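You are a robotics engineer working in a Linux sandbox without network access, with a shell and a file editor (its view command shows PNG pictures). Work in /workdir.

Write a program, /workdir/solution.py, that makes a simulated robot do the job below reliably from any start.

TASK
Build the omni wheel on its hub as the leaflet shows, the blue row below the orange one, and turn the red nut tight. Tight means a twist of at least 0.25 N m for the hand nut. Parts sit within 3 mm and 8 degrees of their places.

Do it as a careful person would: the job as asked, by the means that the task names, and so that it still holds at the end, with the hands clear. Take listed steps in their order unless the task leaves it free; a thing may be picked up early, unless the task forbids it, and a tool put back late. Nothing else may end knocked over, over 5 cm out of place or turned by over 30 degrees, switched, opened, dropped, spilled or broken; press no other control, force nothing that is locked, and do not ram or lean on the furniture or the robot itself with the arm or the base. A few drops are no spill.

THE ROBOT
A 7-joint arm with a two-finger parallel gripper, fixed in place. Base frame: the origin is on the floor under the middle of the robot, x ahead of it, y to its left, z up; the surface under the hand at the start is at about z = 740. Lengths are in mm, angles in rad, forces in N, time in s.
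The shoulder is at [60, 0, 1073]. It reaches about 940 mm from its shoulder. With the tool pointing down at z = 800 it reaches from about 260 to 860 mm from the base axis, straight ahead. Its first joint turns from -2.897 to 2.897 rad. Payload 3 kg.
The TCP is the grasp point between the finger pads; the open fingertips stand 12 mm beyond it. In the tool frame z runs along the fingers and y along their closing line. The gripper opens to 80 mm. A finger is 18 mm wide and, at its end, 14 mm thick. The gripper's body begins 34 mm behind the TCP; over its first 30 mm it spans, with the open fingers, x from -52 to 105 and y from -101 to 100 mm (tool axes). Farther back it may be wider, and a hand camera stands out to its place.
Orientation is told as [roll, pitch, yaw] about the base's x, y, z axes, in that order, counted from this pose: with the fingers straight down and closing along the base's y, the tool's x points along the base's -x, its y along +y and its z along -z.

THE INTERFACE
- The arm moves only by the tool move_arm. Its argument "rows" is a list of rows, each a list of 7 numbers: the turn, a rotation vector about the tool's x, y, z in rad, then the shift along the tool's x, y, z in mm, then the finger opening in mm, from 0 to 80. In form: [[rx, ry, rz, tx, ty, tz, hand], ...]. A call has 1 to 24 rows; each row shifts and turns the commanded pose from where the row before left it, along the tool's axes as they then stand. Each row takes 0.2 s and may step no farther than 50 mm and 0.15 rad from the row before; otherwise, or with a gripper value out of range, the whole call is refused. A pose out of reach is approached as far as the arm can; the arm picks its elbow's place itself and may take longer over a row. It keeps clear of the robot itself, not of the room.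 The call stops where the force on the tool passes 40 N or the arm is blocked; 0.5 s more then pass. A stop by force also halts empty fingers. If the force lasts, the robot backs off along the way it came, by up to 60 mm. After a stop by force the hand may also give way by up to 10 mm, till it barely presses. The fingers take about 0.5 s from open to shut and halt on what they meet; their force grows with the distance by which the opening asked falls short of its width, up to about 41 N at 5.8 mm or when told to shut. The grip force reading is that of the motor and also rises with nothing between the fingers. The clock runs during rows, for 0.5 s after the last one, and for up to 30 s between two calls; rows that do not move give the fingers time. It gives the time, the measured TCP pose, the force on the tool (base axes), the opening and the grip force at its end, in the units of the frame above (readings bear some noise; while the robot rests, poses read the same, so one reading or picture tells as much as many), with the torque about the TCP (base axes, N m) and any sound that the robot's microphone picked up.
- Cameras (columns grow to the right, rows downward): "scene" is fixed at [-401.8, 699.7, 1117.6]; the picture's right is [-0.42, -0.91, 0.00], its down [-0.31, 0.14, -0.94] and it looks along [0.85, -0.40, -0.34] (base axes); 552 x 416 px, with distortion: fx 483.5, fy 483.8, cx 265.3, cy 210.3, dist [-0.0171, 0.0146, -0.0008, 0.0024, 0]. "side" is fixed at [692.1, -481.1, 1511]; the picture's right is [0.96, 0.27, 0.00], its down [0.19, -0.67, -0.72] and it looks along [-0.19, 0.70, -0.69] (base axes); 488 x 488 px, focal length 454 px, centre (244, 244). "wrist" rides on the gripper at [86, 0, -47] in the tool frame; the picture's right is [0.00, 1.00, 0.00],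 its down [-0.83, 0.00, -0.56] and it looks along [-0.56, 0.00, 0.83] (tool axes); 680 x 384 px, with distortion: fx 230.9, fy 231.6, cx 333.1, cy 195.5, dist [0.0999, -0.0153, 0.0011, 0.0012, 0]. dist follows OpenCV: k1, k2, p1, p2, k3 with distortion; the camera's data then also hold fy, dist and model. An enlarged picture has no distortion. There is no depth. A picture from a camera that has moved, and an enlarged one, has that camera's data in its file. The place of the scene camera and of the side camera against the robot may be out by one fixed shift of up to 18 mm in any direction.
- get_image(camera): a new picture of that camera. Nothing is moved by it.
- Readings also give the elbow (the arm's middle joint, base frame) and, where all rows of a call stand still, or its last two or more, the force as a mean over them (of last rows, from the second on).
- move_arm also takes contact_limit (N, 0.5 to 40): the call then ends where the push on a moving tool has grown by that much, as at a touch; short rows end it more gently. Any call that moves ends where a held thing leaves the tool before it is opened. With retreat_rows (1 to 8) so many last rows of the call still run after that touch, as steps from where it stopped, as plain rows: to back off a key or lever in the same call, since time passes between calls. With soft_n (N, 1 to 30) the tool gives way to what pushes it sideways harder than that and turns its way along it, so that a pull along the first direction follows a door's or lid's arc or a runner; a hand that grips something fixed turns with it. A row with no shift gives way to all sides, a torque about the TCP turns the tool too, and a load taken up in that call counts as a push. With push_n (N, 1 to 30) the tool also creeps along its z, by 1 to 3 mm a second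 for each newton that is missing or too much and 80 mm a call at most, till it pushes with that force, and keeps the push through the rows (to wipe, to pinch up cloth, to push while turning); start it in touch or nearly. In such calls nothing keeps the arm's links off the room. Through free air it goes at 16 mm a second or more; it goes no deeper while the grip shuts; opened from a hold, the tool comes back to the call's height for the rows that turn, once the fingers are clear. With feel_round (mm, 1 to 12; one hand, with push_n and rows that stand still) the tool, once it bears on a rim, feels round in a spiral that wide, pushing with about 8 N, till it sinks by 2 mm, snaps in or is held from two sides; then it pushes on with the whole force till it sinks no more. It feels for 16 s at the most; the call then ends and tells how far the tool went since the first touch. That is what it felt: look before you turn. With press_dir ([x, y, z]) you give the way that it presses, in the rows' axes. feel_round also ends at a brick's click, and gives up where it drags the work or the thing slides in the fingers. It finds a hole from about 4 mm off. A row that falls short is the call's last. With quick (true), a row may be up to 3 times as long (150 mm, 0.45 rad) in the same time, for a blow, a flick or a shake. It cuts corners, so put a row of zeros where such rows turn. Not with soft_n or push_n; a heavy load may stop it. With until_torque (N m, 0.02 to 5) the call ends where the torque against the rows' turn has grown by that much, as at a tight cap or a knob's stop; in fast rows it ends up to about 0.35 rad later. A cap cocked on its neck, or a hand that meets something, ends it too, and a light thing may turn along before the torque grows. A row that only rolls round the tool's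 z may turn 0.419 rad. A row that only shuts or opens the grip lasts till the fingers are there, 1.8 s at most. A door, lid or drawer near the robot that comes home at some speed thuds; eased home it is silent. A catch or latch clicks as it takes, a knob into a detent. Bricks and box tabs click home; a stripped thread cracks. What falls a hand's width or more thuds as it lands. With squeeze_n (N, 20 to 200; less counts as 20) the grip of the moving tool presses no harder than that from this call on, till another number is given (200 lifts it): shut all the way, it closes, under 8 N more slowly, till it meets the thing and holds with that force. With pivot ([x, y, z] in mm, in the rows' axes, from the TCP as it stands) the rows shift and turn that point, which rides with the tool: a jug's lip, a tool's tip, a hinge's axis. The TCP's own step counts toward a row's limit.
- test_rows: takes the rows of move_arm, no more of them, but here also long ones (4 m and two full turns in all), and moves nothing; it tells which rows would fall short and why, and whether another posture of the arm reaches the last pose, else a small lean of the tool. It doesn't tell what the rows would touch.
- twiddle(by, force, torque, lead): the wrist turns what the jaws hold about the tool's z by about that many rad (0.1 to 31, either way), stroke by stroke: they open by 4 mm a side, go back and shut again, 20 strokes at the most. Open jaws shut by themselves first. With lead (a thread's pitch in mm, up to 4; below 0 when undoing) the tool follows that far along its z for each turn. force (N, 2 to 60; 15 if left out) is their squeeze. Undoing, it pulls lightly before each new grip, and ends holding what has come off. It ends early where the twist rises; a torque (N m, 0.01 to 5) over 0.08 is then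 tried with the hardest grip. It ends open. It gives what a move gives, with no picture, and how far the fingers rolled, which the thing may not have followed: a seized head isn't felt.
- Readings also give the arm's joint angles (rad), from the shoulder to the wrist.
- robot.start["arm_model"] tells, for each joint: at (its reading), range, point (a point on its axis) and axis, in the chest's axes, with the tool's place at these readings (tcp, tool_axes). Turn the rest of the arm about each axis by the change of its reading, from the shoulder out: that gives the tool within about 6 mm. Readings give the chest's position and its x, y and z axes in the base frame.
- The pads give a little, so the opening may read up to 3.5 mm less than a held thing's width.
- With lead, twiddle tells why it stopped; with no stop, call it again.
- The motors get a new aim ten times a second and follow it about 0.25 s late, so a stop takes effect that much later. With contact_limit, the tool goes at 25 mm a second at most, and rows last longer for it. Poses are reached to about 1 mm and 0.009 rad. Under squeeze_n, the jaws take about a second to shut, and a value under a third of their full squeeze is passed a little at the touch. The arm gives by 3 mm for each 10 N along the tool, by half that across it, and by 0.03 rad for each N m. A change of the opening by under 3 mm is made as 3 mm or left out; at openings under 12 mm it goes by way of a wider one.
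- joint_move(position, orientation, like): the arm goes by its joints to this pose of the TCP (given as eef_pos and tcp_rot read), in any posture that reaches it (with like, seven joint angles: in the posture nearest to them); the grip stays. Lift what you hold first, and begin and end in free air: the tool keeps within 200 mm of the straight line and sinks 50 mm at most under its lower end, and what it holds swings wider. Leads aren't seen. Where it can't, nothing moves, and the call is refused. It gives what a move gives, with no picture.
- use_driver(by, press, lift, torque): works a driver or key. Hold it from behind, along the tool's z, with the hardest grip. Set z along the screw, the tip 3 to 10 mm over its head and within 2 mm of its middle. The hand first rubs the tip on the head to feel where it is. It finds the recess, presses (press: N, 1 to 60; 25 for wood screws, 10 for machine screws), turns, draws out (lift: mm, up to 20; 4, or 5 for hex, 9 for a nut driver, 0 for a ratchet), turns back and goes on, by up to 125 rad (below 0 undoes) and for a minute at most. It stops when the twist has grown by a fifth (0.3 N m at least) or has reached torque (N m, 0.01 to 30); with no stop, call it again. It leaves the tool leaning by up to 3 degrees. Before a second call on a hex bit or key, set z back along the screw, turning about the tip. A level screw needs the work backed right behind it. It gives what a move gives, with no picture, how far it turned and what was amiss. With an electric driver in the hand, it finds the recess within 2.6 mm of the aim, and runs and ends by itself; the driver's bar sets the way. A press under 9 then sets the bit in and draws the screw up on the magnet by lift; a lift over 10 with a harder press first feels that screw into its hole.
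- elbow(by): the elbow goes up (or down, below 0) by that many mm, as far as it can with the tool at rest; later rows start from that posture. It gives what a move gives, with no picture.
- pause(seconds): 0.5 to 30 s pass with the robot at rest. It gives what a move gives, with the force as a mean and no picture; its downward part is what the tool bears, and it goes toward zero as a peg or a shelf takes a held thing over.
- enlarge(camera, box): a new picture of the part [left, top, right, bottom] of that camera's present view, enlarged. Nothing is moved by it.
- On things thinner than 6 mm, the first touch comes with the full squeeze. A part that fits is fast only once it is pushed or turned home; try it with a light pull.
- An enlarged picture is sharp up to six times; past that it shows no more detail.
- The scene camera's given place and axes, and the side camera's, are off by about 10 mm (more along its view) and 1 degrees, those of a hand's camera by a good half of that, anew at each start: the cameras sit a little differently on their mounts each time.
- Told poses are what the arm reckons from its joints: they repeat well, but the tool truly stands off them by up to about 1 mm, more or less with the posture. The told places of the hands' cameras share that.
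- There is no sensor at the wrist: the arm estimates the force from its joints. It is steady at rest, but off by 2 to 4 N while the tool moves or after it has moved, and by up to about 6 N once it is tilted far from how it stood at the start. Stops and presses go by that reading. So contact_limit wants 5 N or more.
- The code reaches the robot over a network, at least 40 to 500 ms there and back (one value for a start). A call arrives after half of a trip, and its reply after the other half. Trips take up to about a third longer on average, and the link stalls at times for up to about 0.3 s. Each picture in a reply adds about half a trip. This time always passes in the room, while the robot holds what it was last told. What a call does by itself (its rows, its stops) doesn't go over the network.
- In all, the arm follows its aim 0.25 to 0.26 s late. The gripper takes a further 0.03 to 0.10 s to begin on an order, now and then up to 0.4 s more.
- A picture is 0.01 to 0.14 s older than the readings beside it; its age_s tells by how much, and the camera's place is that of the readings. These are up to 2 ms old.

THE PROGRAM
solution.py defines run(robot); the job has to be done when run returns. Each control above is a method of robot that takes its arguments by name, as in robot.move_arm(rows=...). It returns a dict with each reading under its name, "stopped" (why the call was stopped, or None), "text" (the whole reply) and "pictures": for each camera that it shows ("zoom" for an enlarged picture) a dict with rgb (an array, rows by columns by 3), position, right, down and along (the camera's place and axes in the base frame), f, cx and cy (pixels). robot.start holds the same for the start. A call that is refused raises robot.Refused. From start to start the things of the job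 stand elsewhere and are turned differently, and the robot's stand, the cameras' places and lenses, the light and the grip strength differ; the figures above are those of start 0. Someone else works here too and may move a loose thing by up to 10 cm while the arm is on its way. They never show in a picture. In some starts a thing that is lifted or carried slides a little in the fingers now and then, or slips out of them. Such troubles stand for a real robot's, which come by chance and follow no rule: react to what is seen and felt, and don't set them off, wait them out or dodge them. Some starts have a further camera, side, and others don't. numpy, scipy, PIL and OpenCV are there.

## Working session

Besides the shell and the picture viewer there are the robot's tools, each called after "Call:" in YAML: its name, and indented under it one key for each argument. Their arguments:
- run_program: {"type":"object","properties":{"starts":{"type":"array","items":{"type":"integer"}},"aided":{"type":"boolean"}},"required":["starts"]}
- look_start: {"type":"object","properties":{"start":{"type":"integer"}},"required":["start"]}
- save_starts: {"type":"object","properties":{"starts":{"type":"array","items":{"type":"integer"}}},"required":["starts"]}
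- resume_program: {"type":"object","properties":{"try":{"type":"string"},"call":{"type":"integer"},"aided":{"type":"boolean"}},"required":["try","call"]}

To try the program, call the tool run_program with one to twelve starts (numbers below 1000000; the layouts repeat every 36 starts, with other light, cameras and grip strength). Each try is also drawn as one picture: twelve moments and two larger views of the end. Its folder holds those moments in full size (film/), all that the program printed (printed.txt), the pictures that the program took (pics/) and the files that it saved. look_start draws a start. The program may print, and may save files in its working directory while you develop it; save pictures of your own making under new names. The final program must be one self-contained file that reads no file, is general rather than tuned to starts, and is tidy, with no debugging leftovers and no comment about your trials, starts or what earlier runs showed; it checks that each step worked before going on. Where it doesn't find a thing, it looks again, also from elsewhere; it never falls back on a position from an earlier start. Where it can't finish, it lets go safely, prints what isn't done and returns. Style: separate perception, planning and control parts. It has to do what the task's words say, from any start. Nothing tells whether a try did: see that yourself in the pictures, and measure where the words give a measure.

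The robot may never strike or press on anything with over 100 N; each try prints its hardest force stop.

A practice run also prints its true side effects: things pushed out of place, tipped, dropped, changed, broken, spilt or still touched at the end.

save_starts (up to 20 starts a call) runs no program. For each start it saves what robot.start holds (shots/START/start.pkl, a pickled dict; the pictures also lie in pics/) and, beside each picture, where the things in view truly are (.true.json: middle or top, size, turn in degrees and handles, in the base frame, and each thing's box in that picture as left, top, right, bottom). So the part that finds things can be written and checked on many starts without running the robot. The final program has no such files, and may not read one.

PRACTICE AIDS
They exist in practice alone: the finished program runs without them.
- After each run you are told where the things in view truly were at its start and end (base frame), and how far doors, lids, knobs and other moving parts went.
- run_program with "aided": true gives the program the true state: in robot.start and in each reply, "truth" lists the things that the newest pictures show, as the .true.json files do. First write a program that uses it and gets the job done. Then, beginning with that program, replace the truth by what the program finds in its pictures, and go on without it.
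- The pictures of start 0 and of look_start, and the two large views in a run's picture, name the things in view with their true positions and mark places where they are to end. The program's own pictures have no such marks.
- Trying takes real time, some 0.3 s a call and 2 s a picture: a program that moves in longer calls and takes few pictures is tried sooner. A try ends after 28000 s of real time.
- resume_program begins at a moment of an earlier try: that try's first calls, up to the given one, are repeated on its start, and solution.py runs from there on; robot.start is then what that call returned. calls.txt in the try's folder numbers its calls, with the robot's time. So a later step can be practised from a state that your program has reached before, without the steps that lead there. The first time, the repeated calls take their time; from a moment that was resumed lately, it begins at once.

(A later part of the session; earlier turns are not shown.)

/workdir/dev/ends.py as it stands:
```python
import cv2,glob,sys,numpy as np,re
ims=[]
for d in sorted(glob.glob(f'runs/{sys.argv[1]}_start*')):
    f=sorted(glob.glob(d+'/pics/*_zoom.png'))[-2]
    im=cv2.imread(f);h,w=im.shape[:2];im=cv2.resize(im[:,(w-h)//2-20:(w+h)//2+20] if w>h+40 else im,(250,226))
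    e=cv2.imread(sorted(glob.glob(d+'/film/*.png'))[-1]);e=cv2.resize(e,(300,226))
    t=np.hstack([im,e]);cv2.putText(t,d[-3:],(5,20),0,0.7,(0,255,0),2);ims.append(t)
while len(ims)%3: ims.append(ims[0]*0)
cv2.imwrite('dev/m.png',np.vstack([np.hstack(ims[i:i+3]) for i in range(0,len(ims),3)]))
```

View /workdir/dev/m.png

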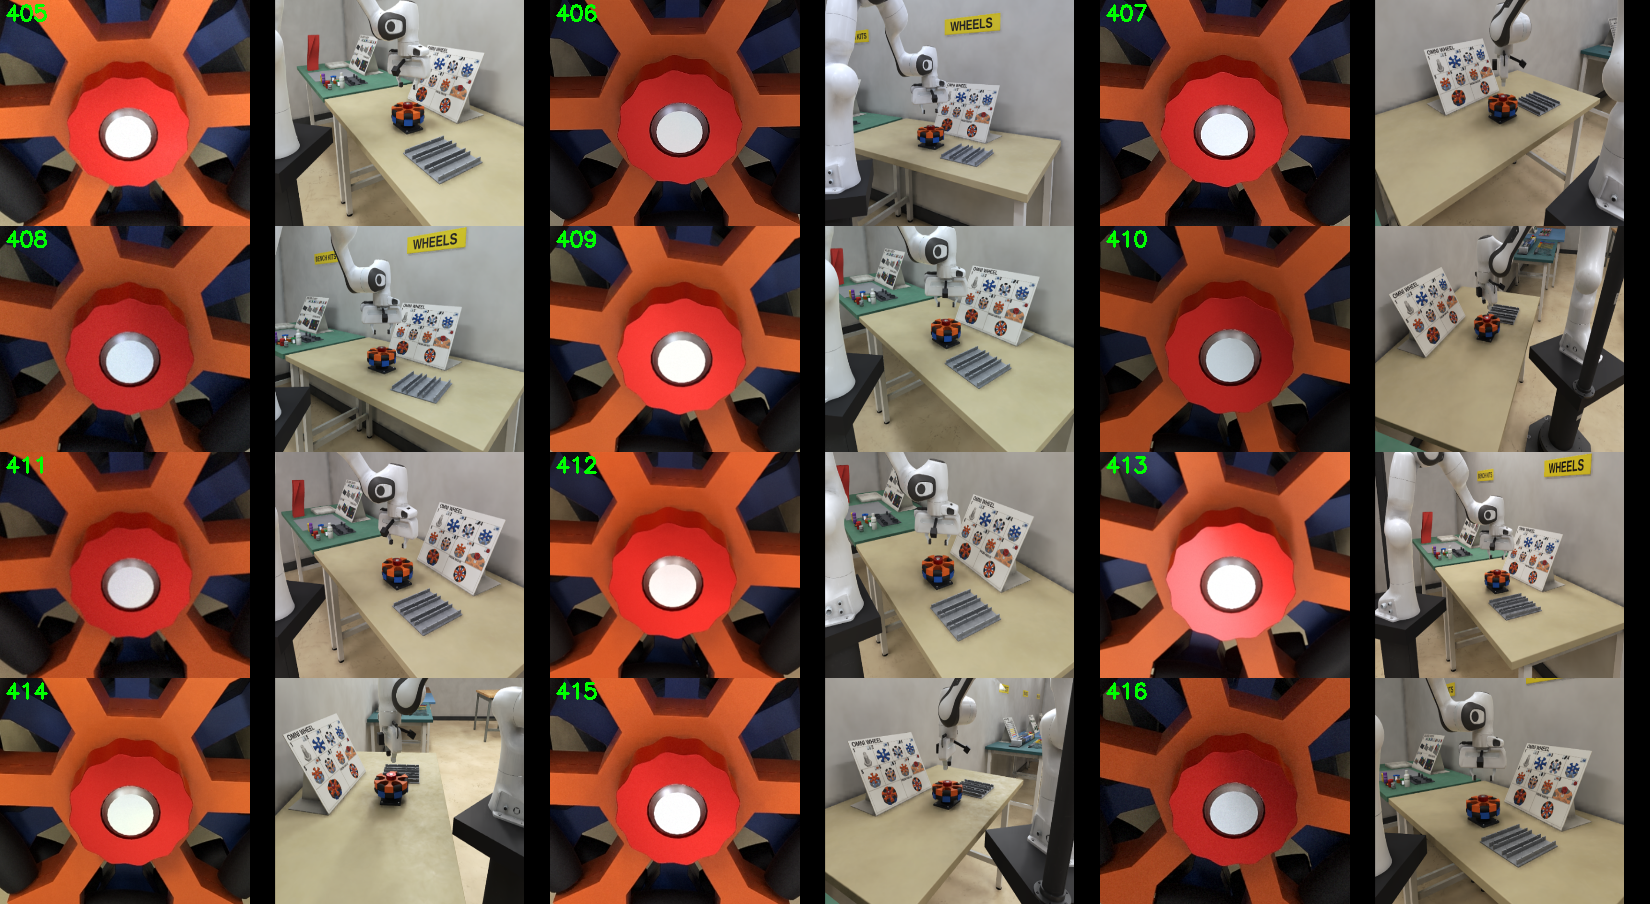

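Call:
run_program:
  starts: [417,418,419,420,421,422,423,424,425,426,427,428]

```text
start 417: the program ran to its end; ended at 709 s after 522 calls; force stops 0; side effects: none; picture: runs/044_start417/film.png
truly, at the start (base frame, mm): slotted carrier middle [238.0, 426.0, 747.0], turned 62.0 degrees; wheel roller middle [393.0, 262.0, 751.0], turned 90.0 degrees; wheel roller middle [475.0, 111.0, 751.0], turned -103.0 degrees; wheel roller middle [699.0, 126.0, 751.0], turned 65.0 degrees; wheel roller middle [451.0, 201.0, 751.0], turned 132.0 degrees; wheel roller middle [664.0, 421.0, 751.0], turned -120.0 degrees; wheel roller middle [555.0, 420.0, 751.0], turned -127.0 degrees; plain cover middle [87.0, 718.0, 744.0], turned 143.0 degrees; slotted carrier middle [372.0, 603.0, 747.0], turned -152.0 degrees; wheel roller middle [568.0, 55.0, 751.0], turned -10.0 degrees; wheel roller middle [692.0, 360.0, 751.0], turned 95.0 degrees; wheel roller middle [821.0, 164.0, 751.0], turned -90.0 degrees; wheel roller middle [315.0, 300.0, 751.0], turned 152.0 degrees; wheel roller middle [431.0, 336.0, 751.0], turned -75.0 degrees; wheel roller middle [765.0, 288.0, 751.0], turned 6.0 degrees; plain cover middle [308.0, 797.0, 744.0], turned -136.0 degrees
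truly, at the end (base frame, mm): slotted carrier middle [435.0, 449.0, 781.0], turned 11.0 degrees; wheel roller middle [392.0, 499.0, 785.0], turned 41.0 degrees; wheel roller middle [419.0, 512.0, 808.0], turned 14.0 degrees; wheel roller middle [387.0, 404.0, 808.0], turned 134.0 degrees; wheel roller middle [413.0, 387.0, 785.0], turned 161.0 degrees; wheel roller middle [371.0, 437.0, 785.0], turned -80.0 degrees; wheel roller middle [499.0, 461.0, 785.0], turned -79.0 degrees; plain cover middle [435.0, 449.0, 792.0], turned 131.0 degrees; slotted carrier middle [435.0, 449.0, 804.0], turned -106.0 degrees; wheel roller middle [450.0, 386.0, 808.0], turned 13.0 degrees; wheel roller middle [482.0, 494.0, 808.0], turned 134.0 degrees; wheel roller middle [497.0, 431.0, 808.0], turned -106.0 degrees; wheel roller middle [456.0, 511.0, 785.0], turned 161.0 degrees; wheel roller middle [478.0, 400.0, 785.0], turned -139.0 degrees; wheel roller middle [372.0, 467.0, 808.0], turned -106.0 degrees; plain cover middle [435.0, 449.0, 815.0], turned -166.0 degrees
The wheel is built and its nut is tight.

start 418: the program ran to its end; ended at 880 s after 556 calls; force stops 0; side effects: none; picture: runs/044_start418/film.png
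truly, at the start (base frame, mm): slotted carrier middle [193.0, 463.0, 747.0], turned -60.0 degrees; wheel roller middle [406.0, 113.0, 751.0], turned -67.0 degrees; wheel roller middle [513.0, 476.0, 751.0], turned 49.0 degrees; wheel roller middle [426.0, 297.0, 751.0], turned 17.0 degrees; wheel roller middle [535.0, 14.0, 751.0], turned -18.0 degrees; wheel roller middle [331.0, 224.0, 751.0], turned 120.0 degrees; wheel roller middle [674.0, 356.0, 751.0], turned 37.0 degrees; plain cover middle [-4.0, 654.0, 744.0], turned 7.0 degrees; slotted carrier middle [334.0, 599.0, 747.0], turned -37.0 degrees; wheel roller middle [342.0, 310.0, 751.0], turned -156.0 degrees; wheel roller middle [485.0, 81.0, 751.0], turned -164.0 degrees; wheel roller middle [781.0, 163.0, 751.0], turned 177.0 degrees; wheel roller middle [494.0, 383.0, 751.0], turned 67.0 degrees; wheel roller middle [294.0, 350.0, 751.0], turned 15.0 degrees; wheel roller middle [732.0, 199.0, 751.0], turned -152.0 degrees; plain cover middle [201.0, 742.0, 744.0], turned 44.0 degrees
truly, at the end (base frame, mm): slotted carrier middle [399.0, 414.0, 781.0], turned -106.0 degrees; wheel roller middle [382.0, 351.0, 785.0], turned -16.0 degrees; wheel roller middle [417.0, 476.0, 785.0], turned -16.0 degrees; wheel roller middle [446.0, 458.0, 808.0], turned 133.0 degrees; wheel roller middle [415.0, 351.0, 808.0], turned 14.0 degrees; wheel roller middle [354.0, 460.0, 785.0], turned -136.0 degrees; wheel roller middle [336.0, 397.0, 785.0], turned 104.0 degrees; plain cover middle [400.0, 414.0, 792.0], turned -46.0 degrees; slotted carrier middle [399.0, 413.0, 804.0], turned -46.0 degrees; wheel roller middle [444.0, 368.0, 785.0], turned -136.0 degrees; wheel roller middle [384.0, 476.0,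 808.0], turned -166.0 degrees; wheel roller middle [462.0, 396.0, 808.0], turned 74.0 degrees; wheel roller middle [353.0, 368.0, 808.0], turned 133.0 degrees; wheel roller middle [462.0, 430.0, 785.0], turned 104.0 degrees; wheel roller middle [337.0, 431.0, 808.0], turned -106.0 degrees; plain cover middle [399.0, 413.0, 815.0], turned 14.0 degrees
The wheel is built and its nut is tight.

start 419: the program ran to its end; ended at 1004 s after 693 calls; force stops 0; side effects: none; picture: runs/044_start419/film.png
truly, at the start (base frame, mm): slotted carrier middle [154.0, 392.0, 747.0], turned -160.0 degrees; wheel roller middle [304.0, 277.0, 751.0], turned 178.0 degrees; wheel roller middle [511.0, -15.0, 751.0], turned -125.0 degrees; wheel roller middle [382.0, 94.0, 751.0], turned -132.0 degrees; wheel roller middle [438.0, 52.0, 751.0], turned -146.0 degrees; wheel roller middle [464.0, 271.0, 751.0], turned 71.0 degrees; wheel roller middle [768.0, 212.0, 751.0], turned 27.0 degrees; plain cover middle [-19.0, 581.0, 744.0], turned -49.0 degrees; slotted carrier middle [302.0, 517.0, 747.0], turned -43.0 degrees; wheel roller middle [752.0, 270.0, 751.0], turned 24.0 degrees; wheel roller middle [482.0, 385.0, 751.0], turned -30.0 degrees; wheel roller middle [362.0, 235.0, 751.0], turned 122.0 degrees; wheel roller middle [475.0, 7.0, 751.0], turned 43.0 degrees; wheel roller middle [745.0, 32.0, 751.0], turned 55.0 degrees; wheel roller middle [529.0, 337.0, 751.0], turned -149.0 degrees; plain cover middle [142.0, 708.0, 744.0], turned -104.0 degrees
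truly, at the end (base frame, mm): slotted carrier middle [399.0, 343.0, 781.0], turned -166.0 degrees; wheel roller middle [418.0, 405.0, 785.0], turned 164.0 degrees; wheel roller middle [352.0, 298.0, 808.0], turned -47.0 degrees; wheel roller middle [381.0, 280.0, 785.0], turned 164.0 degrees; wheel roller middle [444.0, 296.0, 785.0], turned -136.0 degrees; wheel roller middle [447.0, 388.0, 808.0], turned 133.0 degrees; wheel roller middle [414.0, 279.0, 808.0], turned 13.0 degrees; plain cover middle [399.0, 343.0, 792.0], turned -106.0 degrees; slotted carrier middle [400.0, 343.0, 804.0], turned -47.0 degrees; wheel roller middle [337.0, 361.0, 808.0], turned 73.0 degrees; wheel roller middle [336.0, 327.0, 785.0], turned -76.0 degrees; wheel roller middle [463.0, 358.0, 785.0], turned 104.0 degrees; wheel roller middle [386.0, 407.0, 808.0], turned 13.0 degrees; wheel roller middle [462.0, 324.0, 808.0], turned 74.0 degrees; wheel roller middle [354.0, 390.0, 785.0], turned -136.0 degrees; plain cover middle [400.0, 343.0, 815.0], turned -167.0 degrees
Trying again: a move was cut short (stopped in row 6: the held thing left the tool; the commanded pose is now the measured one).
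The wheel is built and its nut is tight.

start 420: the program ran to its end; ended at 781 s after 566 calls; force stops 0; side effects: none; picture: runs/044_start420/film.png
truly, at the start (base frame, mm): slotted carrier middle [142.0, 450.0, 747.0], turned -48.0 degrees; wheel roller middle [321.0, 240.0, 751.0], turned 54.0 degrees; wheel roller middle [730.0, 125.0, 751.0], turned -46.0 degrees; wheel roller middle [445.0, 348.0, 752.0], turned 131.0 degrees; wheel roller middle [560.0, 16.0, 751.0], turned -3.0 degrees; wheel roller middle [357.0, 116.0, 751.0], turned 104.0 degrees; wheel roller middle [389.0, 262.0, 751.0], turned -15.0 degrees; plain cover middle [-51.0, 586.0, 744.0], turned 79.0 degrees; slotted carrier middle [268.0, 593.0, 747.0], turned 149.0 degrees; wheel roller middle [233.0, 352.0, 751.0], turned -175.0 degrees; wheel roller middle [703.0, 290.0, 751.0], turned -34.0 degrees; wheel roller middle [719.0, 56.0, 751.0], turned 17.0 degrees; wheel roller middle [672.0, 90.0, 751.0], turned 41.0 degrees; wheel roller middle [432.0, 439.0, 751.0], turned 119.0 degrees; wheel roller middle [573.0, 354.0, 751.0], turned 4.0 degrees; plain cover middle [100.0, 746.0, 744.0], turned -26.0 degrees
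truly, at the end (base frame, mm): slotted carrier middle [364.0, 378.0, 781.0], turned -106.0 degrees; wheel roller middle [382.0, 441.0, 785.0], turned -17.0 degrees; wheel roller middle [318.0, 333.0, 808.0], turned 133.0 degrees; wheel roller middle [426.0, 360.0, 808.0], turned 73.0 degrees; wheel roller middle [349.0, 441.0, 808.0], turned 14.0 degrees; wheel roller middle [346.0, 316.0, 785.0], turned 163.0 degrees; wheel roller middle [409.0, 332.0, 785.0], turned 44.0 degrees; plain cover middle [364.0, 378.0, 792.0], turned 14.0 degrees; slotted carrier middle [364.0, 378.0, 804.0], turned 133.0 degrees; wheel roller middle [427.0, 394.0, 785.0], turned -76.0 degrees; wheel roller middle [410.0, 423.0, 808.0], turned 133.0 degrees; wheel roller middle [379.0, 315.0, 808.0], turned 13.0 degrees; wheel roller middle [302.0, 396.0, 808.0], turned 73.0 degrees; wheel roller middle [302.0, 362.0, 785.0], turned 104.0 degrees; wheel roller middle [320.0, 426.0, 785.0], turned 44.0 degrees; plain cover middle [364.0, 378.0, 815.0], turned -47.0 degrees
The wheel is built and its nut is tight.

start 421: the program ran to its end; ended at 846 s after 605 calls; force stops 0; side effects: none; picture: runs/044_start421/film.png
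truly, at the start (base frame, mm): slotted carrier middle [528.0, 138.0, 747.0], turned 158.0 degrees; wheel roller middle [488.0, -392.0, 751.0], turned -52.0 degrees; wheel roller middle [763.0, -488.0, 751.0], turned -31.0 degrees; wheel roller middle [574.0, -311.0, 755.0], turned 8.0 degrees; wheel roller middle [494.0, -169.0, 751.0], turned -151.0 degrees; wheel roller middle [705.0, -163.0, 751.0], turned 20.0 degrees; wheel roller middle [533.0, -229.0, 751.0], turned 18.0 degrees; plain cover middle [544.0, 399.0, 744.0], turned 51.0 degrees; slotted carrier middle [733.0, 146.0, 747.0], turned -86.0 degrees; wheel roller middle [822.0, -169.0, 751.0], turned -94.0 degrees; wheel roller middle [508.0, -32.0, 751.0], turned -11.0 degrees; wheel roller middle [799.0, -24.0, 751.0], turned 72.0 degrees; wheel roller middle [580.0, -24.0, 751.0], turned 179.0 degrees; wheel roller middle [795.0, -299.0, 751.0], turned -45.0 degrees; wheel roller middle [681.0, -97.0, 759.0], turned 176.0 degrees; plain cover middle [816.0, 346.0, 744.0], turned -79.0 degrees
truly, at the end (base frame, mm): slotted carrier middle [675.0, -40.0, 781.0], turned 148.0 degrees; wheel roller middle [611.0, -38.0, 808.0], turned -93.0 degrees; wheel roller middle [705.0, -98.0, 808.0], turned -153.0 degrees; wheel roller middle [640.0, -95.0, 808.0], turned -33.0 degrees; wheel roller middle [731.0, -74.0, 785.0], turned -122.0 degrees; wheel roller middle [677.0, 24.0, 785.0], turned -2.0 degrees; wheel roller middle [740.0, -44.0, 808.0], turned 88.0 degrees; plain cover middle [675.0, -40.0, 792.0], turned 28.0 degrees; slotted carrier middle [675.0, -40.0, 804.0], turned -93.0 degrees; wheel roller middle [674.0, -105.0, 785.0], turned -2.0 degrees; wheel roller middle [618.0,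 -72.0, 785.0], turned -62.0 degrees; wheel roller middle [620.0, -7.0, 785.0], turned 58.0 degrees; wheel roller middle [733.0, -10.0, 785.0], turned 118.0 degrees; wheel roller middle [711.0, 13.0, 808.0], turned -33.0 degrees; wheel roller middle [645.0, 17.0, 808.0], turned -153.0 degrees; plain cover middle [675.0, -40.0, 815.0], turned -93.0 degrees
The wheel is built and its nut is tight.

start 422: the program ran to its end; ended at 907 s after 589 calls; force stops 0; side effects: none; picture: runs/044_start422/film.png
truly, at the start (base frame, mm): slotted carrier middle [202.0, 359.0, 747.0], turned -39.0 degrees; wheel roller middle [376.0, 234.0, 751.0], turned -12.0 degrees; wheel roller middle [516.0, 451.0, 751.0], turned 34.0 degrees; wheel roller middle [484.0, 385.0, 751.0], turned -118.0 degrees; wheel roller middle [337.0, 139.0, 751.0], turned 1.0 degrees; wheel roller middle [290.0, 228.0, 751.0], turned 14.0 degrees; wheel roller middle [402.0, 40.0, 751.0], turned -2.0 degrees; plain cover middle [45.0, 567.0, 744.0], turned 103.0 degrees; slotted carrier middle [382.0, 485.0, 747.0], turned -126.0 degrees; wheel roller middle [607.0, -83.0, 751.0], turned -170.0 degrees; wheel roller middle [697.0, 76.0, 751.0], turned 172.0 degrees; wheel roller middle [502.0, -25.0, 751.0], turned 86.0 degrees; wheel roller middle [549.0, 183.0, 755.0], turned 37.0 degrees; wheel roller middle [411.0, 179.0, 751.0], turned -145.0 degrees; wheel roller middle [736.0, 35.0, 751.0], turned 37.0 degrees; plain cover middle [278.0, 731.0, 744.0], turned -10.0 degrees
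truly, at the end (base frame, mm): slotted carrier middle [435.0, 308.0, 781.0], turned -46.0 degrees; wheel roller middle [373.0, 326.0, 808.0], turned -106.0 degrees; wheel roller middle [391.0, 355.0, 785.0], turned 44.0 degrees; wheel roller middle [480.0, 261.0, 785.0], turned -136.0 degrees; wheel roller middle [372.0, 292.0, 785.0], turned 104.0 degrees; wheel roller middle [453.0, 371.0, 785.0], turned -16.0 degrees; wheel roller middle [417.0, 245.0, 785.0], turned -16.0 degrees; plain cover middle [435.0, 307.0, 792.0], turned 74.0 degrees; slotted carrier middle [435.0, 308.0, 804.0], turned -166.0 degrees; wheel roller middle [451.0, 245.0, 808.0], turned -166.0 degrees; wheel roller middle [421.0, 371.0, 808.0], turned -166.0 degrees; wheel roller middle [482.0, 353.0, 808.0], turned 133.0 degrees; wheel roller middle [497.0, 289.0, 808.0], turned 74.0 degrees; wheel roller middle [498.0, 323.0, 785.0], turned -76.0 degrees; wheel roller middle [389.0, 263.0, 808.0], turned 134.0 degrees; plain cover middle [435.0, 308.0, 815.0], turned -46.0 degrees
The wheel is built and its nut is tight.

start 423: the program ran to its end; ended at 891 s after 612 calls; force stops 0; side effects: none; picture: runs/044_start423/film.png
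truly, at the start (base frame, mm): slotted carrier middle [288.0, 484.0, 747.0], turned -136.0 degrees; wheel roller middle [361.0, 276.0, 751.0], turned -179.0 degrees; wheel roller middle [499.0, 125.0, 751.0], turned 131.0 degrees; wheel roller middle [453.0, 302.0, 751.0], turned -82.0 degrees; wheel roller middle [467.0, 455.0, 751.0], turned 119.0 degrees; wheel roller middle [793.0, -23.0, 751.0], turned -107.0 degrees; wheel roller middle [491.0, 224.0, 751.0], turned -51.0 degrees; plain cover middle [120.0, 627.0, 744.0], turned -82.0 degrees; slotted carrier middle [423.0, 600.0, 747.0], turned -47.0 degrees; wheel roller middle [767.0, 329.0, 751.0], turned -57.0 degrees; wheel roller middle [615.0, 23.0, 751.0], turned -26.0 degrees; wheel roller middle [665.0, -34.0, 751.0], turned 24.0 degrees; wheel roller middle [917.0, 157.0, 751.0], turned -176.0 degrees; wheel roller middle [632.0, 405.0, 751.0], turned -132.0 degrees; wheel roller middle [827.0, 104.0, 751.0], turned -3.0 degrees; plain cover middle [370.0, 788.0, 744.0], turned -132.0 degrees
truly, at the end (base frame, mm): slotted carrier middle [506.0, 378.0, 781.0], turned -165.0 degrees; wheel roller middle [443.0, 361.0, 785.0], turned 104.0 degrees; wheel roller middle [489.0, 315.0, 785.0], turned 165.0 degrees; wheel roller middle [552.0, 424.0, 808.0], turned -46.0 degrees; wheel roller middle [460.0, 424.0, 785.0], turned -136.0 degrees; wheel roller middle [458.0, 334.0, 808.0], turned -47.0 degrees; wheel roller middle [523.0, 440.0, 785.0], turned -15.0 degrees; plain cover middle [505.0, 378.0, 792.0], turned -105.0 degrees; slotted carrier middle [506.0, 378.0, 804.0], turned -46.0 degrees; wheel roller middle [521.0, 316.0, 808.0], turned 14.0 degrees; wheel roller middle [551.0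, 332.0, 785.0], turned -135.0 degrees; wheel roller middle [444.0, 397.0, 808.0], turned 73.0 degrees; wheel roller middle [568.0, 360.0, 808.0], turned 73.0 degrees; wheel roller middle [568.0, 395.0, 785.0], turned -75.0 degrees; wheel roller middle [491.0, 441.0, 808.0], turned 14.0 degrees; plain cover middle [506.0, 378.0, 815.0], turned -166.0 degrees
The wheel is built and its nut is tight.

start 424: the program ran to its end; ended at 909 s after 619 calls; force stops 0; side effects: none; picture: runs/044_start424/film.png
truly, at the start (base frame, mm): slotted carrier middle [152.0, 422.0, 747.0], turned -44.0 degrees; wheel roller middle [653.0, 46.0, 751.0], turned -75.0 degrees; wheel roller middle [343.0, 207.0, 751.0], turned 118.0 degrees; wheel roller middle [479.0, -9.0, 751.0], turned 39.0 degrees; wheel roller middle [503.0, 380.0, 751.0], turned 70.0 degrees; wheel roller middle [251.0, 245.0, 751.0], turned -92.0 degrees; wheel roller middle [421.0, 463.0, 751.0], turned -45.0 degrees; plain cover middle [-39.0, 580.0, 744.0], turned 112.0 degrees; slotted carrier middle [262.0, 646.0, 747.0], turned 48.0 degrees; wheel roller middle [271.0, 369.0, 751.0], turned -70.0 degrees; wheel roller middle [303.0, 421.0, 754.0], turned 140.0 degrees; wheel roller middle [405.0, 335.0, 759.0], turned -150.0 degrees; wheel roller middle [300.0, 290.0, 751.0], turned 145.0 degrees; wheel roller middle [731.0, 244.0, 751.0], turned 132.0 degrees; wheel roller middle [291.0, 155.0, 751.0], turned 58.0 degrees; plain cover middle [112.0, 793.0, 744.0], turned -12.0 degrees
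truly, at the end (base frame, mm): slotted carrier middle [364.0, 378.0, 781.0], turned -48.0 degrees; wheel roller middle [379.0, 315.0, 808.0], turned 13.0 degrees; wheel roller middle [321.0, 426.0, 785.0], turned -137.0 degrees; wheel roller middle [317.0, 334.0, 808.0], turned 133.0 degrees; wheel roller middle [428.0, 392.0, 785.0], turned 102.0 degrees; wheel roller middle [301.0, 364.0, 785.0], turned -78.0 degrees; wheel roller middle [345.0, 316.0, 785.0], turned 162.0 degrees; plain cover middle [364.0, 378.0, 792.0], turned 72.0 degrees; slotted carrier middle [364.0, 378.0, 804.0], turned 13.0 degrees; wheel roller middle [426.0, 359.0, 808.0], turned -107.0 degrees; wheel roller middle [384.0, 440.0, 785.0], turned 162.0 degrees; wheel roller middle [350.0, 441.0, 808.0], turned -167.0 degrees; wheel roller middle [411.0, 422.0, 808.0], turned 133.0 degrees; wheel roller middle [303.0, 398.0, 808.0], turned -107.0 degrees; wheel roller middle [408.0, 331.0, 785.0], turned 42.0 degrees; plain cover middle [364.0, 378.0, 815.0], turned -47.0 degrees
The wheel is built and its nut is tight.

start 425: the program ran to its end; ended at 914 s after 679 calls; force stops 0; side effects: none; picture: runs/044_start425/film.png
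truly, at the start (base frame, mm): slotted carrier middle [405.0, 255.0, 747.0], turned 39.0 degrees; wheel roller middle [725.0, -51.0, 751.0], turned -151.0 degrees; wheel roller middle [684.0, 381.0, 751.0], turned -67.0 degrees; wheel roller middle [682.0, 16.0, 751.0], turned -135.0 degrees; wheel roller middle [879.0, 232.0, 751.0], turned 117.0 degrees; wheel roller middle [880.0, 32.0, 751.0], turned -60.0 degrees; wheel roller middle [589.0, 435.0, 751.0], turned -95.0 degrees; plain cover middle [207.0, 583.0, 744.0], turned -45.0 degrees; slotted carrier middle [446.0, 509.0, 747.0], turned -26.0 degrees; wheel roller middle [689.0, 221.0, 755.0], turned 50.0 degrees; wheel roller middle [853.0, 158.0, 751.0], turned 108.0 degrees; wheel roller middle [608.0, -7.0, 751.0], turned -60.0 degrees; wheel roller middle [502.0, 121.0, 751.0], turned 141.0 degrees; wheel roller middle [610.0, 348.0, 751.0], turned 52.0 degrees; wheel roller middle [783.0, 282.0, 751.0], turned 161.0 degrees; plain cover middle [385.0, 761.0, 744.0], turned 161.0 degrees
truly, at the end (base frame, mm): slotted carrier middle [505.0, 378.0, 781.0], turned 13.0 degrees; wheel roller middle [553.0, 423.0, 808.0], turned -47.0 degrees; wheel roller middle [443.0, 364.0, 785.0], turned -77.0 degrees; wheel roller middle [549.0, 331.0, 785.0], turned -137.0 degrees; wheel roller middle [520.0, 316.0, 808.0], turned 13.0 degrees; wheel roller middle [491.0, 441.0, 808.0], turned 13.0 degrees; wheel roller middle [568.0, 393.0, 785.0], turned -77.0 degrees; plain cover middle [505.0, 378.0, 792.0], turned -107.0 degrees; slotted carrier middle [506.0, 379.0, 804.0], turned -47.0 degrees; wheel roller middle [444.0, 397.0, 808.0], turned 73.0 degrees; wheel roller middle [567.0, 360.0,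 808.0], turned 73.0 degrees; wheel roller middle [486.0, 316.0, 785.0], turned -17.0 degrees; wheel roller middle [524.0, 440.0, 785.0], turned 163.0 degrees; wheel roller middle [461.0, 425.0, 785.0], turned 43.0 degrees; wheel roller middle [459.0, 334.0, 808.0], turned 133.0 degrees; plain cover middle [506.0, 379.0, 815.0], turned 133.0 degrees
The wheel is built and its nut is tight.

start 426: the program ran to its end; ended at 861 s after 559 calls; force stops 0; side effects: none; picture: runs/044_start426/film.png
truly, at the start (base frame, mm): slotted carrier middle [327.0, 164.0, 747.0], turned -50.0 degrees; wheel roller middle [343.0, -409.0, 751.0], turned -44.0 degrees; wheel roller middle [376.0, -500.0, 751.0], turned -116.0 degrees; wheel roller middle [429.0, -404.0, 751.0], turned 77.0 degrees; wheel roller middle [501.0, 64.0, 759.0], turned 178.0 degrees; wheel roller middle [388.0, -68.0, 751.0], turned 52.0 degrees; wheel roller middle [295.0, -215.0, 751.0], turned 134.0 degrees; plain cover middle [349.0, 394.0, 744.0], turned -102.0 degrees; slotted carrier middle [558.0, 187.0, 747.0], turned -77.0 degrees; wheel roller middle [617.0, 37.0, 751.0], turned 179.0 degrees; wheel roller middle [304.0, -6.0, 751.0], turned -110.0 degrees; wheel roller middle [303.0, -316.0, 751.0], turned 120.0 degrees; wheel roller middle [586.0, -181.0, 751.0], turned 94.0 degrees; wheel roller middle [573.0, -401.0, 751.0], turned 37.0 degrees; wheel roller middle [564.0, -61.0, 751.0], turned -173.0 degrees; plain cover middle [531.0, 400.0, 744.0], turned -81.0 degrees
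truly, at the end (base frame, mm): slotted carrier middle [475.0, 10.0, 781.0], turned -91.0 degrees; wheel roller middle [443.0, -46.0, 808.0], turned 150.0 degrees; wheel roller middle [508.0, -46.0, 808.0], turned -149.0 degrees; wheel roller middle [442.0, 66.0, 808.0], turned 30.0 degrees; wheel roller middle [418.0, -21.0, 785.0], turned 118.0 degrees; wheel roller middle [532.0, 42.0, 785.0], turned 119.0 degrees; wheel roller middle [474.0, -54.0, 785.0], turned 179.0 degrees; plain cover middle [475.0, 10.0, 792.0], turned -151.0 degrees; slotted carrier middle [475.0, 10.0, 804.0], turned -90.0 degrees; wheel roller middle [476.0, 76.0, 785.0], turned 179.0 degrees; wheel roller middle [540.0, 11.0, 808.0], turned -90.0 degrees; wheel roller middle [508.0, 66.0, 808.0], turned 151.0 degrees; wheel roller middle [419.0, 44.0, 785.0], turned -121.0 degrees; wheel roller middle [410.0, 9.0, 808.0], turned 90.0 degrees; wheel roller middle [532.0, -23.0, 785.0], turned -121.0 degrees; plain cover middle [475.0, 10.0, 815.0], turned -150.0 degrees
The wheel is built and its nut is tight.

start 427: the program ran to its end; ended at 841 s after 627 calls; force stops 0; side effects: none; picture: runs/044_start427/film.png
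truly, at the start (base frame, mm): slotted carrier middle [182.0, 458.0, 747.0], turned -46.0 degrees; wheel roller middle [428.0, 286.0, 751.0], turned 108.0 degrees; wheel roller middle [337.0, 210.0, 751.0], turned 170.0 degrees; wheel roller middle [483.0, 472.0, 751.0], turned -81.0 degrees; wheel roller middle [261.0, 281.0, 751.0], turned -130.0 degrees; wheel roller middle [404.0, 148.0, 751.0], turned 102.0 degrees; wheel roller middle [588.0, 50.0, 751.0], turned -154.0 degrees; plain cover middle [16.0, 576.0, 744.0], turned -175.0 degrees; slotted carrier middle [348.0, 577.0, 747.0], turned 70.0 degrees; wheel roller middle [302.0, 356.0, 751.0], turned -169.0 degrees; wheel roller middle [594.0, -32.0, 751.0], turned -90.0 degrees; wheel roller middle [339.0, 305.0, 751.0], turned 44.0 degrees; wheel roller middle [479.0, 192.0, 755.0], turned -103.0 degrees; wheel roller middle [738.0, 126.0, 751.0], turned -82.0 degrees; wheel roller middle [649.0, 401.0, 751.0], turned 115.0 degrees; plain cover middle [153.0, 757.0, 744.0], turned 180.0 degrees
truly, at the end (base frame, mm): slotted carrier middle [400.0, 414.0, 781.0], turned -47.0 degrees; wheel roller middle [355.0, 461.0, 785.0], turned 44.0 degrees; wheel roller middle [381.0, 351.0, 785.0], turned 163.0 degrees; wheel roller middle [444.0, 461.0, 808.0], turned -44.0 degrees; wheel roller middle [337.0, 398.0, 785.0], turned -77.0 degrees; wheel roller middle [382.0, 476.0, 808.0], turned -163.0 degrees; wheel roller middle [337.0, 428.0, 808.0], turned -104.0 degrees; plain cover middle [400.0, 414.0, 792.0], turned 133.0 degrees; slotted carrier middle [400.0, 414.0, 804.0], turned 76.0 degrees; wheel roller middle [462.0, 429.0, 785.0], turned -77.0 degrees; wheel roller middle [417.0,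 352.0, 808.0], turned 16.0 degrees; wheel roller middle [418.0, 476.0, 785.0], turned -17.0 degrees; wheel roller middle [462.0, 398.0, 808.0], turned -104.0 degrees; wheel roller middle [355.0, 367.0, 808.0], turned -44.0 degrees; wheel roller middle [444.0, 367.0, 785.0], turned 44.0 degrees; plain cover middle [400.0, 414.0, 815.0], turned 136.0 degrees
Trying again: the camera couldn't be calibrated.
Trying again: a move was cut short (stopped in row 5: the held thing left the tool; the commanded pose is now the measured one).
Trying again: a move was cut short (stopped in row 4: the held thing left the tool; the commanded pose is now the measured one).
The wheel is built and its nut is tight.

start 428: the program ran to its end; ended at 884 s after 567 calls; force stops 0; side effects: none; picture: runs/044_start428/film.png
truly, at the start (base frame, mm): slotted carrier middle [291.0, 365.0, 747.0], turned -50.0 degrees; wheel roller middle [443.0, 98.0, 751.0], turned -36.0 degrees; wheel roller middle [849.0, 205.0, 751.0], turned 113.0 degrees; wheel roller middle [860.0, 56.0, 751.0], turned 61.0 degrees; wheel roller middle [566.0, 350.0, 751.0], turned 112.0 degrees; wheel roller middle [689.0, -66.0, 751.0], turned -104.0 degrees; wheel roller middle [556.0, 209.0, 751.0], turned -101.0 degrees; plain cover middle [152.0, 520.0, 744.0], turned -108.0 degrees; slotted carrier middle [462.0, 456.0, 747.0], turned -58.0 degrees; wheel roller middle [648.0, 351.0, 751.0], turned 50.0 degrees; wheel roller middle [471.0, 158.0, 751.0], turned 62.0 degrees; wheel roller middle [504.0, 9.0, 751.0], turned -48.0 degrees; wheel roller middle [388.0, 258.0, 751.0], turned -54.0 degrees; wheel roller middle [865.0, -46.0, 751.0], turned 65.0 degrees; wheel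 roller middle [743.0, 264.0, 751.0], turned 43.0 degrees; plain cover middle [403.0, 749.0, 744.0], turned 63.0 degrees
truly, at the end (base frame, mm): slotted carrier middle [506.0, 308.0, 781.0], turned -106.0 degrees; wheel roller middle [442.0, 292.0, 785.0], turned 104.0 degrees; wheel roller middle [443.0, 325.0, 808.0], turned 74.0 degrees; wheel roller middle [522.0, 244.0, 808.0], turned -166.0 degrees; wheel roller middle [490.0, 370.0, 808.0], turned -166.0 degrees; wheel roller middle [459.0, 263.0, 808.0], turned -46.0 degrees; wheel roller middle [551.0, 261.0, 785.0], turned -136.0 degrees; plain cover middle [506.0, 308.0, 792.0], turned -166.0 degrees; slotted carrier middle [506.0, 308.0, 804.0], turned -46.0 degrees; wheel roller middle [523.0, 371.0, 785.0], turned -16.0 degrees; wheel roller middle [460.0, 355.0, 785.0], turned 44.0 degrees; wheel roller middle [553.0, 352.0, 808.0], turned -46.0 degrees; wheel roller middle [569.0, 323.0, 785.0], turned -76.0 degrees; wheel roller middle [567.0, 290.0, 808.0], turned 74.0 degrees; wheel roller middle [488.0, 245.0, 785.0], turned 164.0 degrees; plain cover middle [506.0, 308.0, 815.0], turned 14.0 degrees
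The wheel is built and its nut is tight.
```

```bash
cd /workdir && python dev/ends.py 044; for s in 417 418 419 420 421 422 423 424 425 426 427 428; do echo "== $s"; cat runs/044_start$s/printed.txt; done
```

```text
== 417
The wheel is built and its nut is tight.
== 418
The wheel is built and its nut is tight.
== 419
Trying again: a move was cut short (stopped in row 6: the held thing left the tool; the commanded pose is now the measured one).
The wheel is built and its nut is tight.
== 420
The wheel is built and its nut is tight.
== 421
The wheel is built and its nut is tight.
== 422
The wheel is built and its nut is tight.
== 423
The wheel is built and its nut is tight.
== 424
The wheel is built and its nut is tight.
== 425
The wheel is built and its nut is tight.
== 426
The wheel is built and its nut is tight.
== 427
Trying again: the camera couldn't be calibrated.
Trying again: a move was cut short (stopped in row 5: the held thing left the tool; the commanded pose is now the measured one).
Trying again: a move was cut short (stopped in row 4: the held thing left the tool; the commanded pose is now the measured one).
The wheel is built and its nut is tight.
== 428
The wheel is built and its nut is tight.
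```

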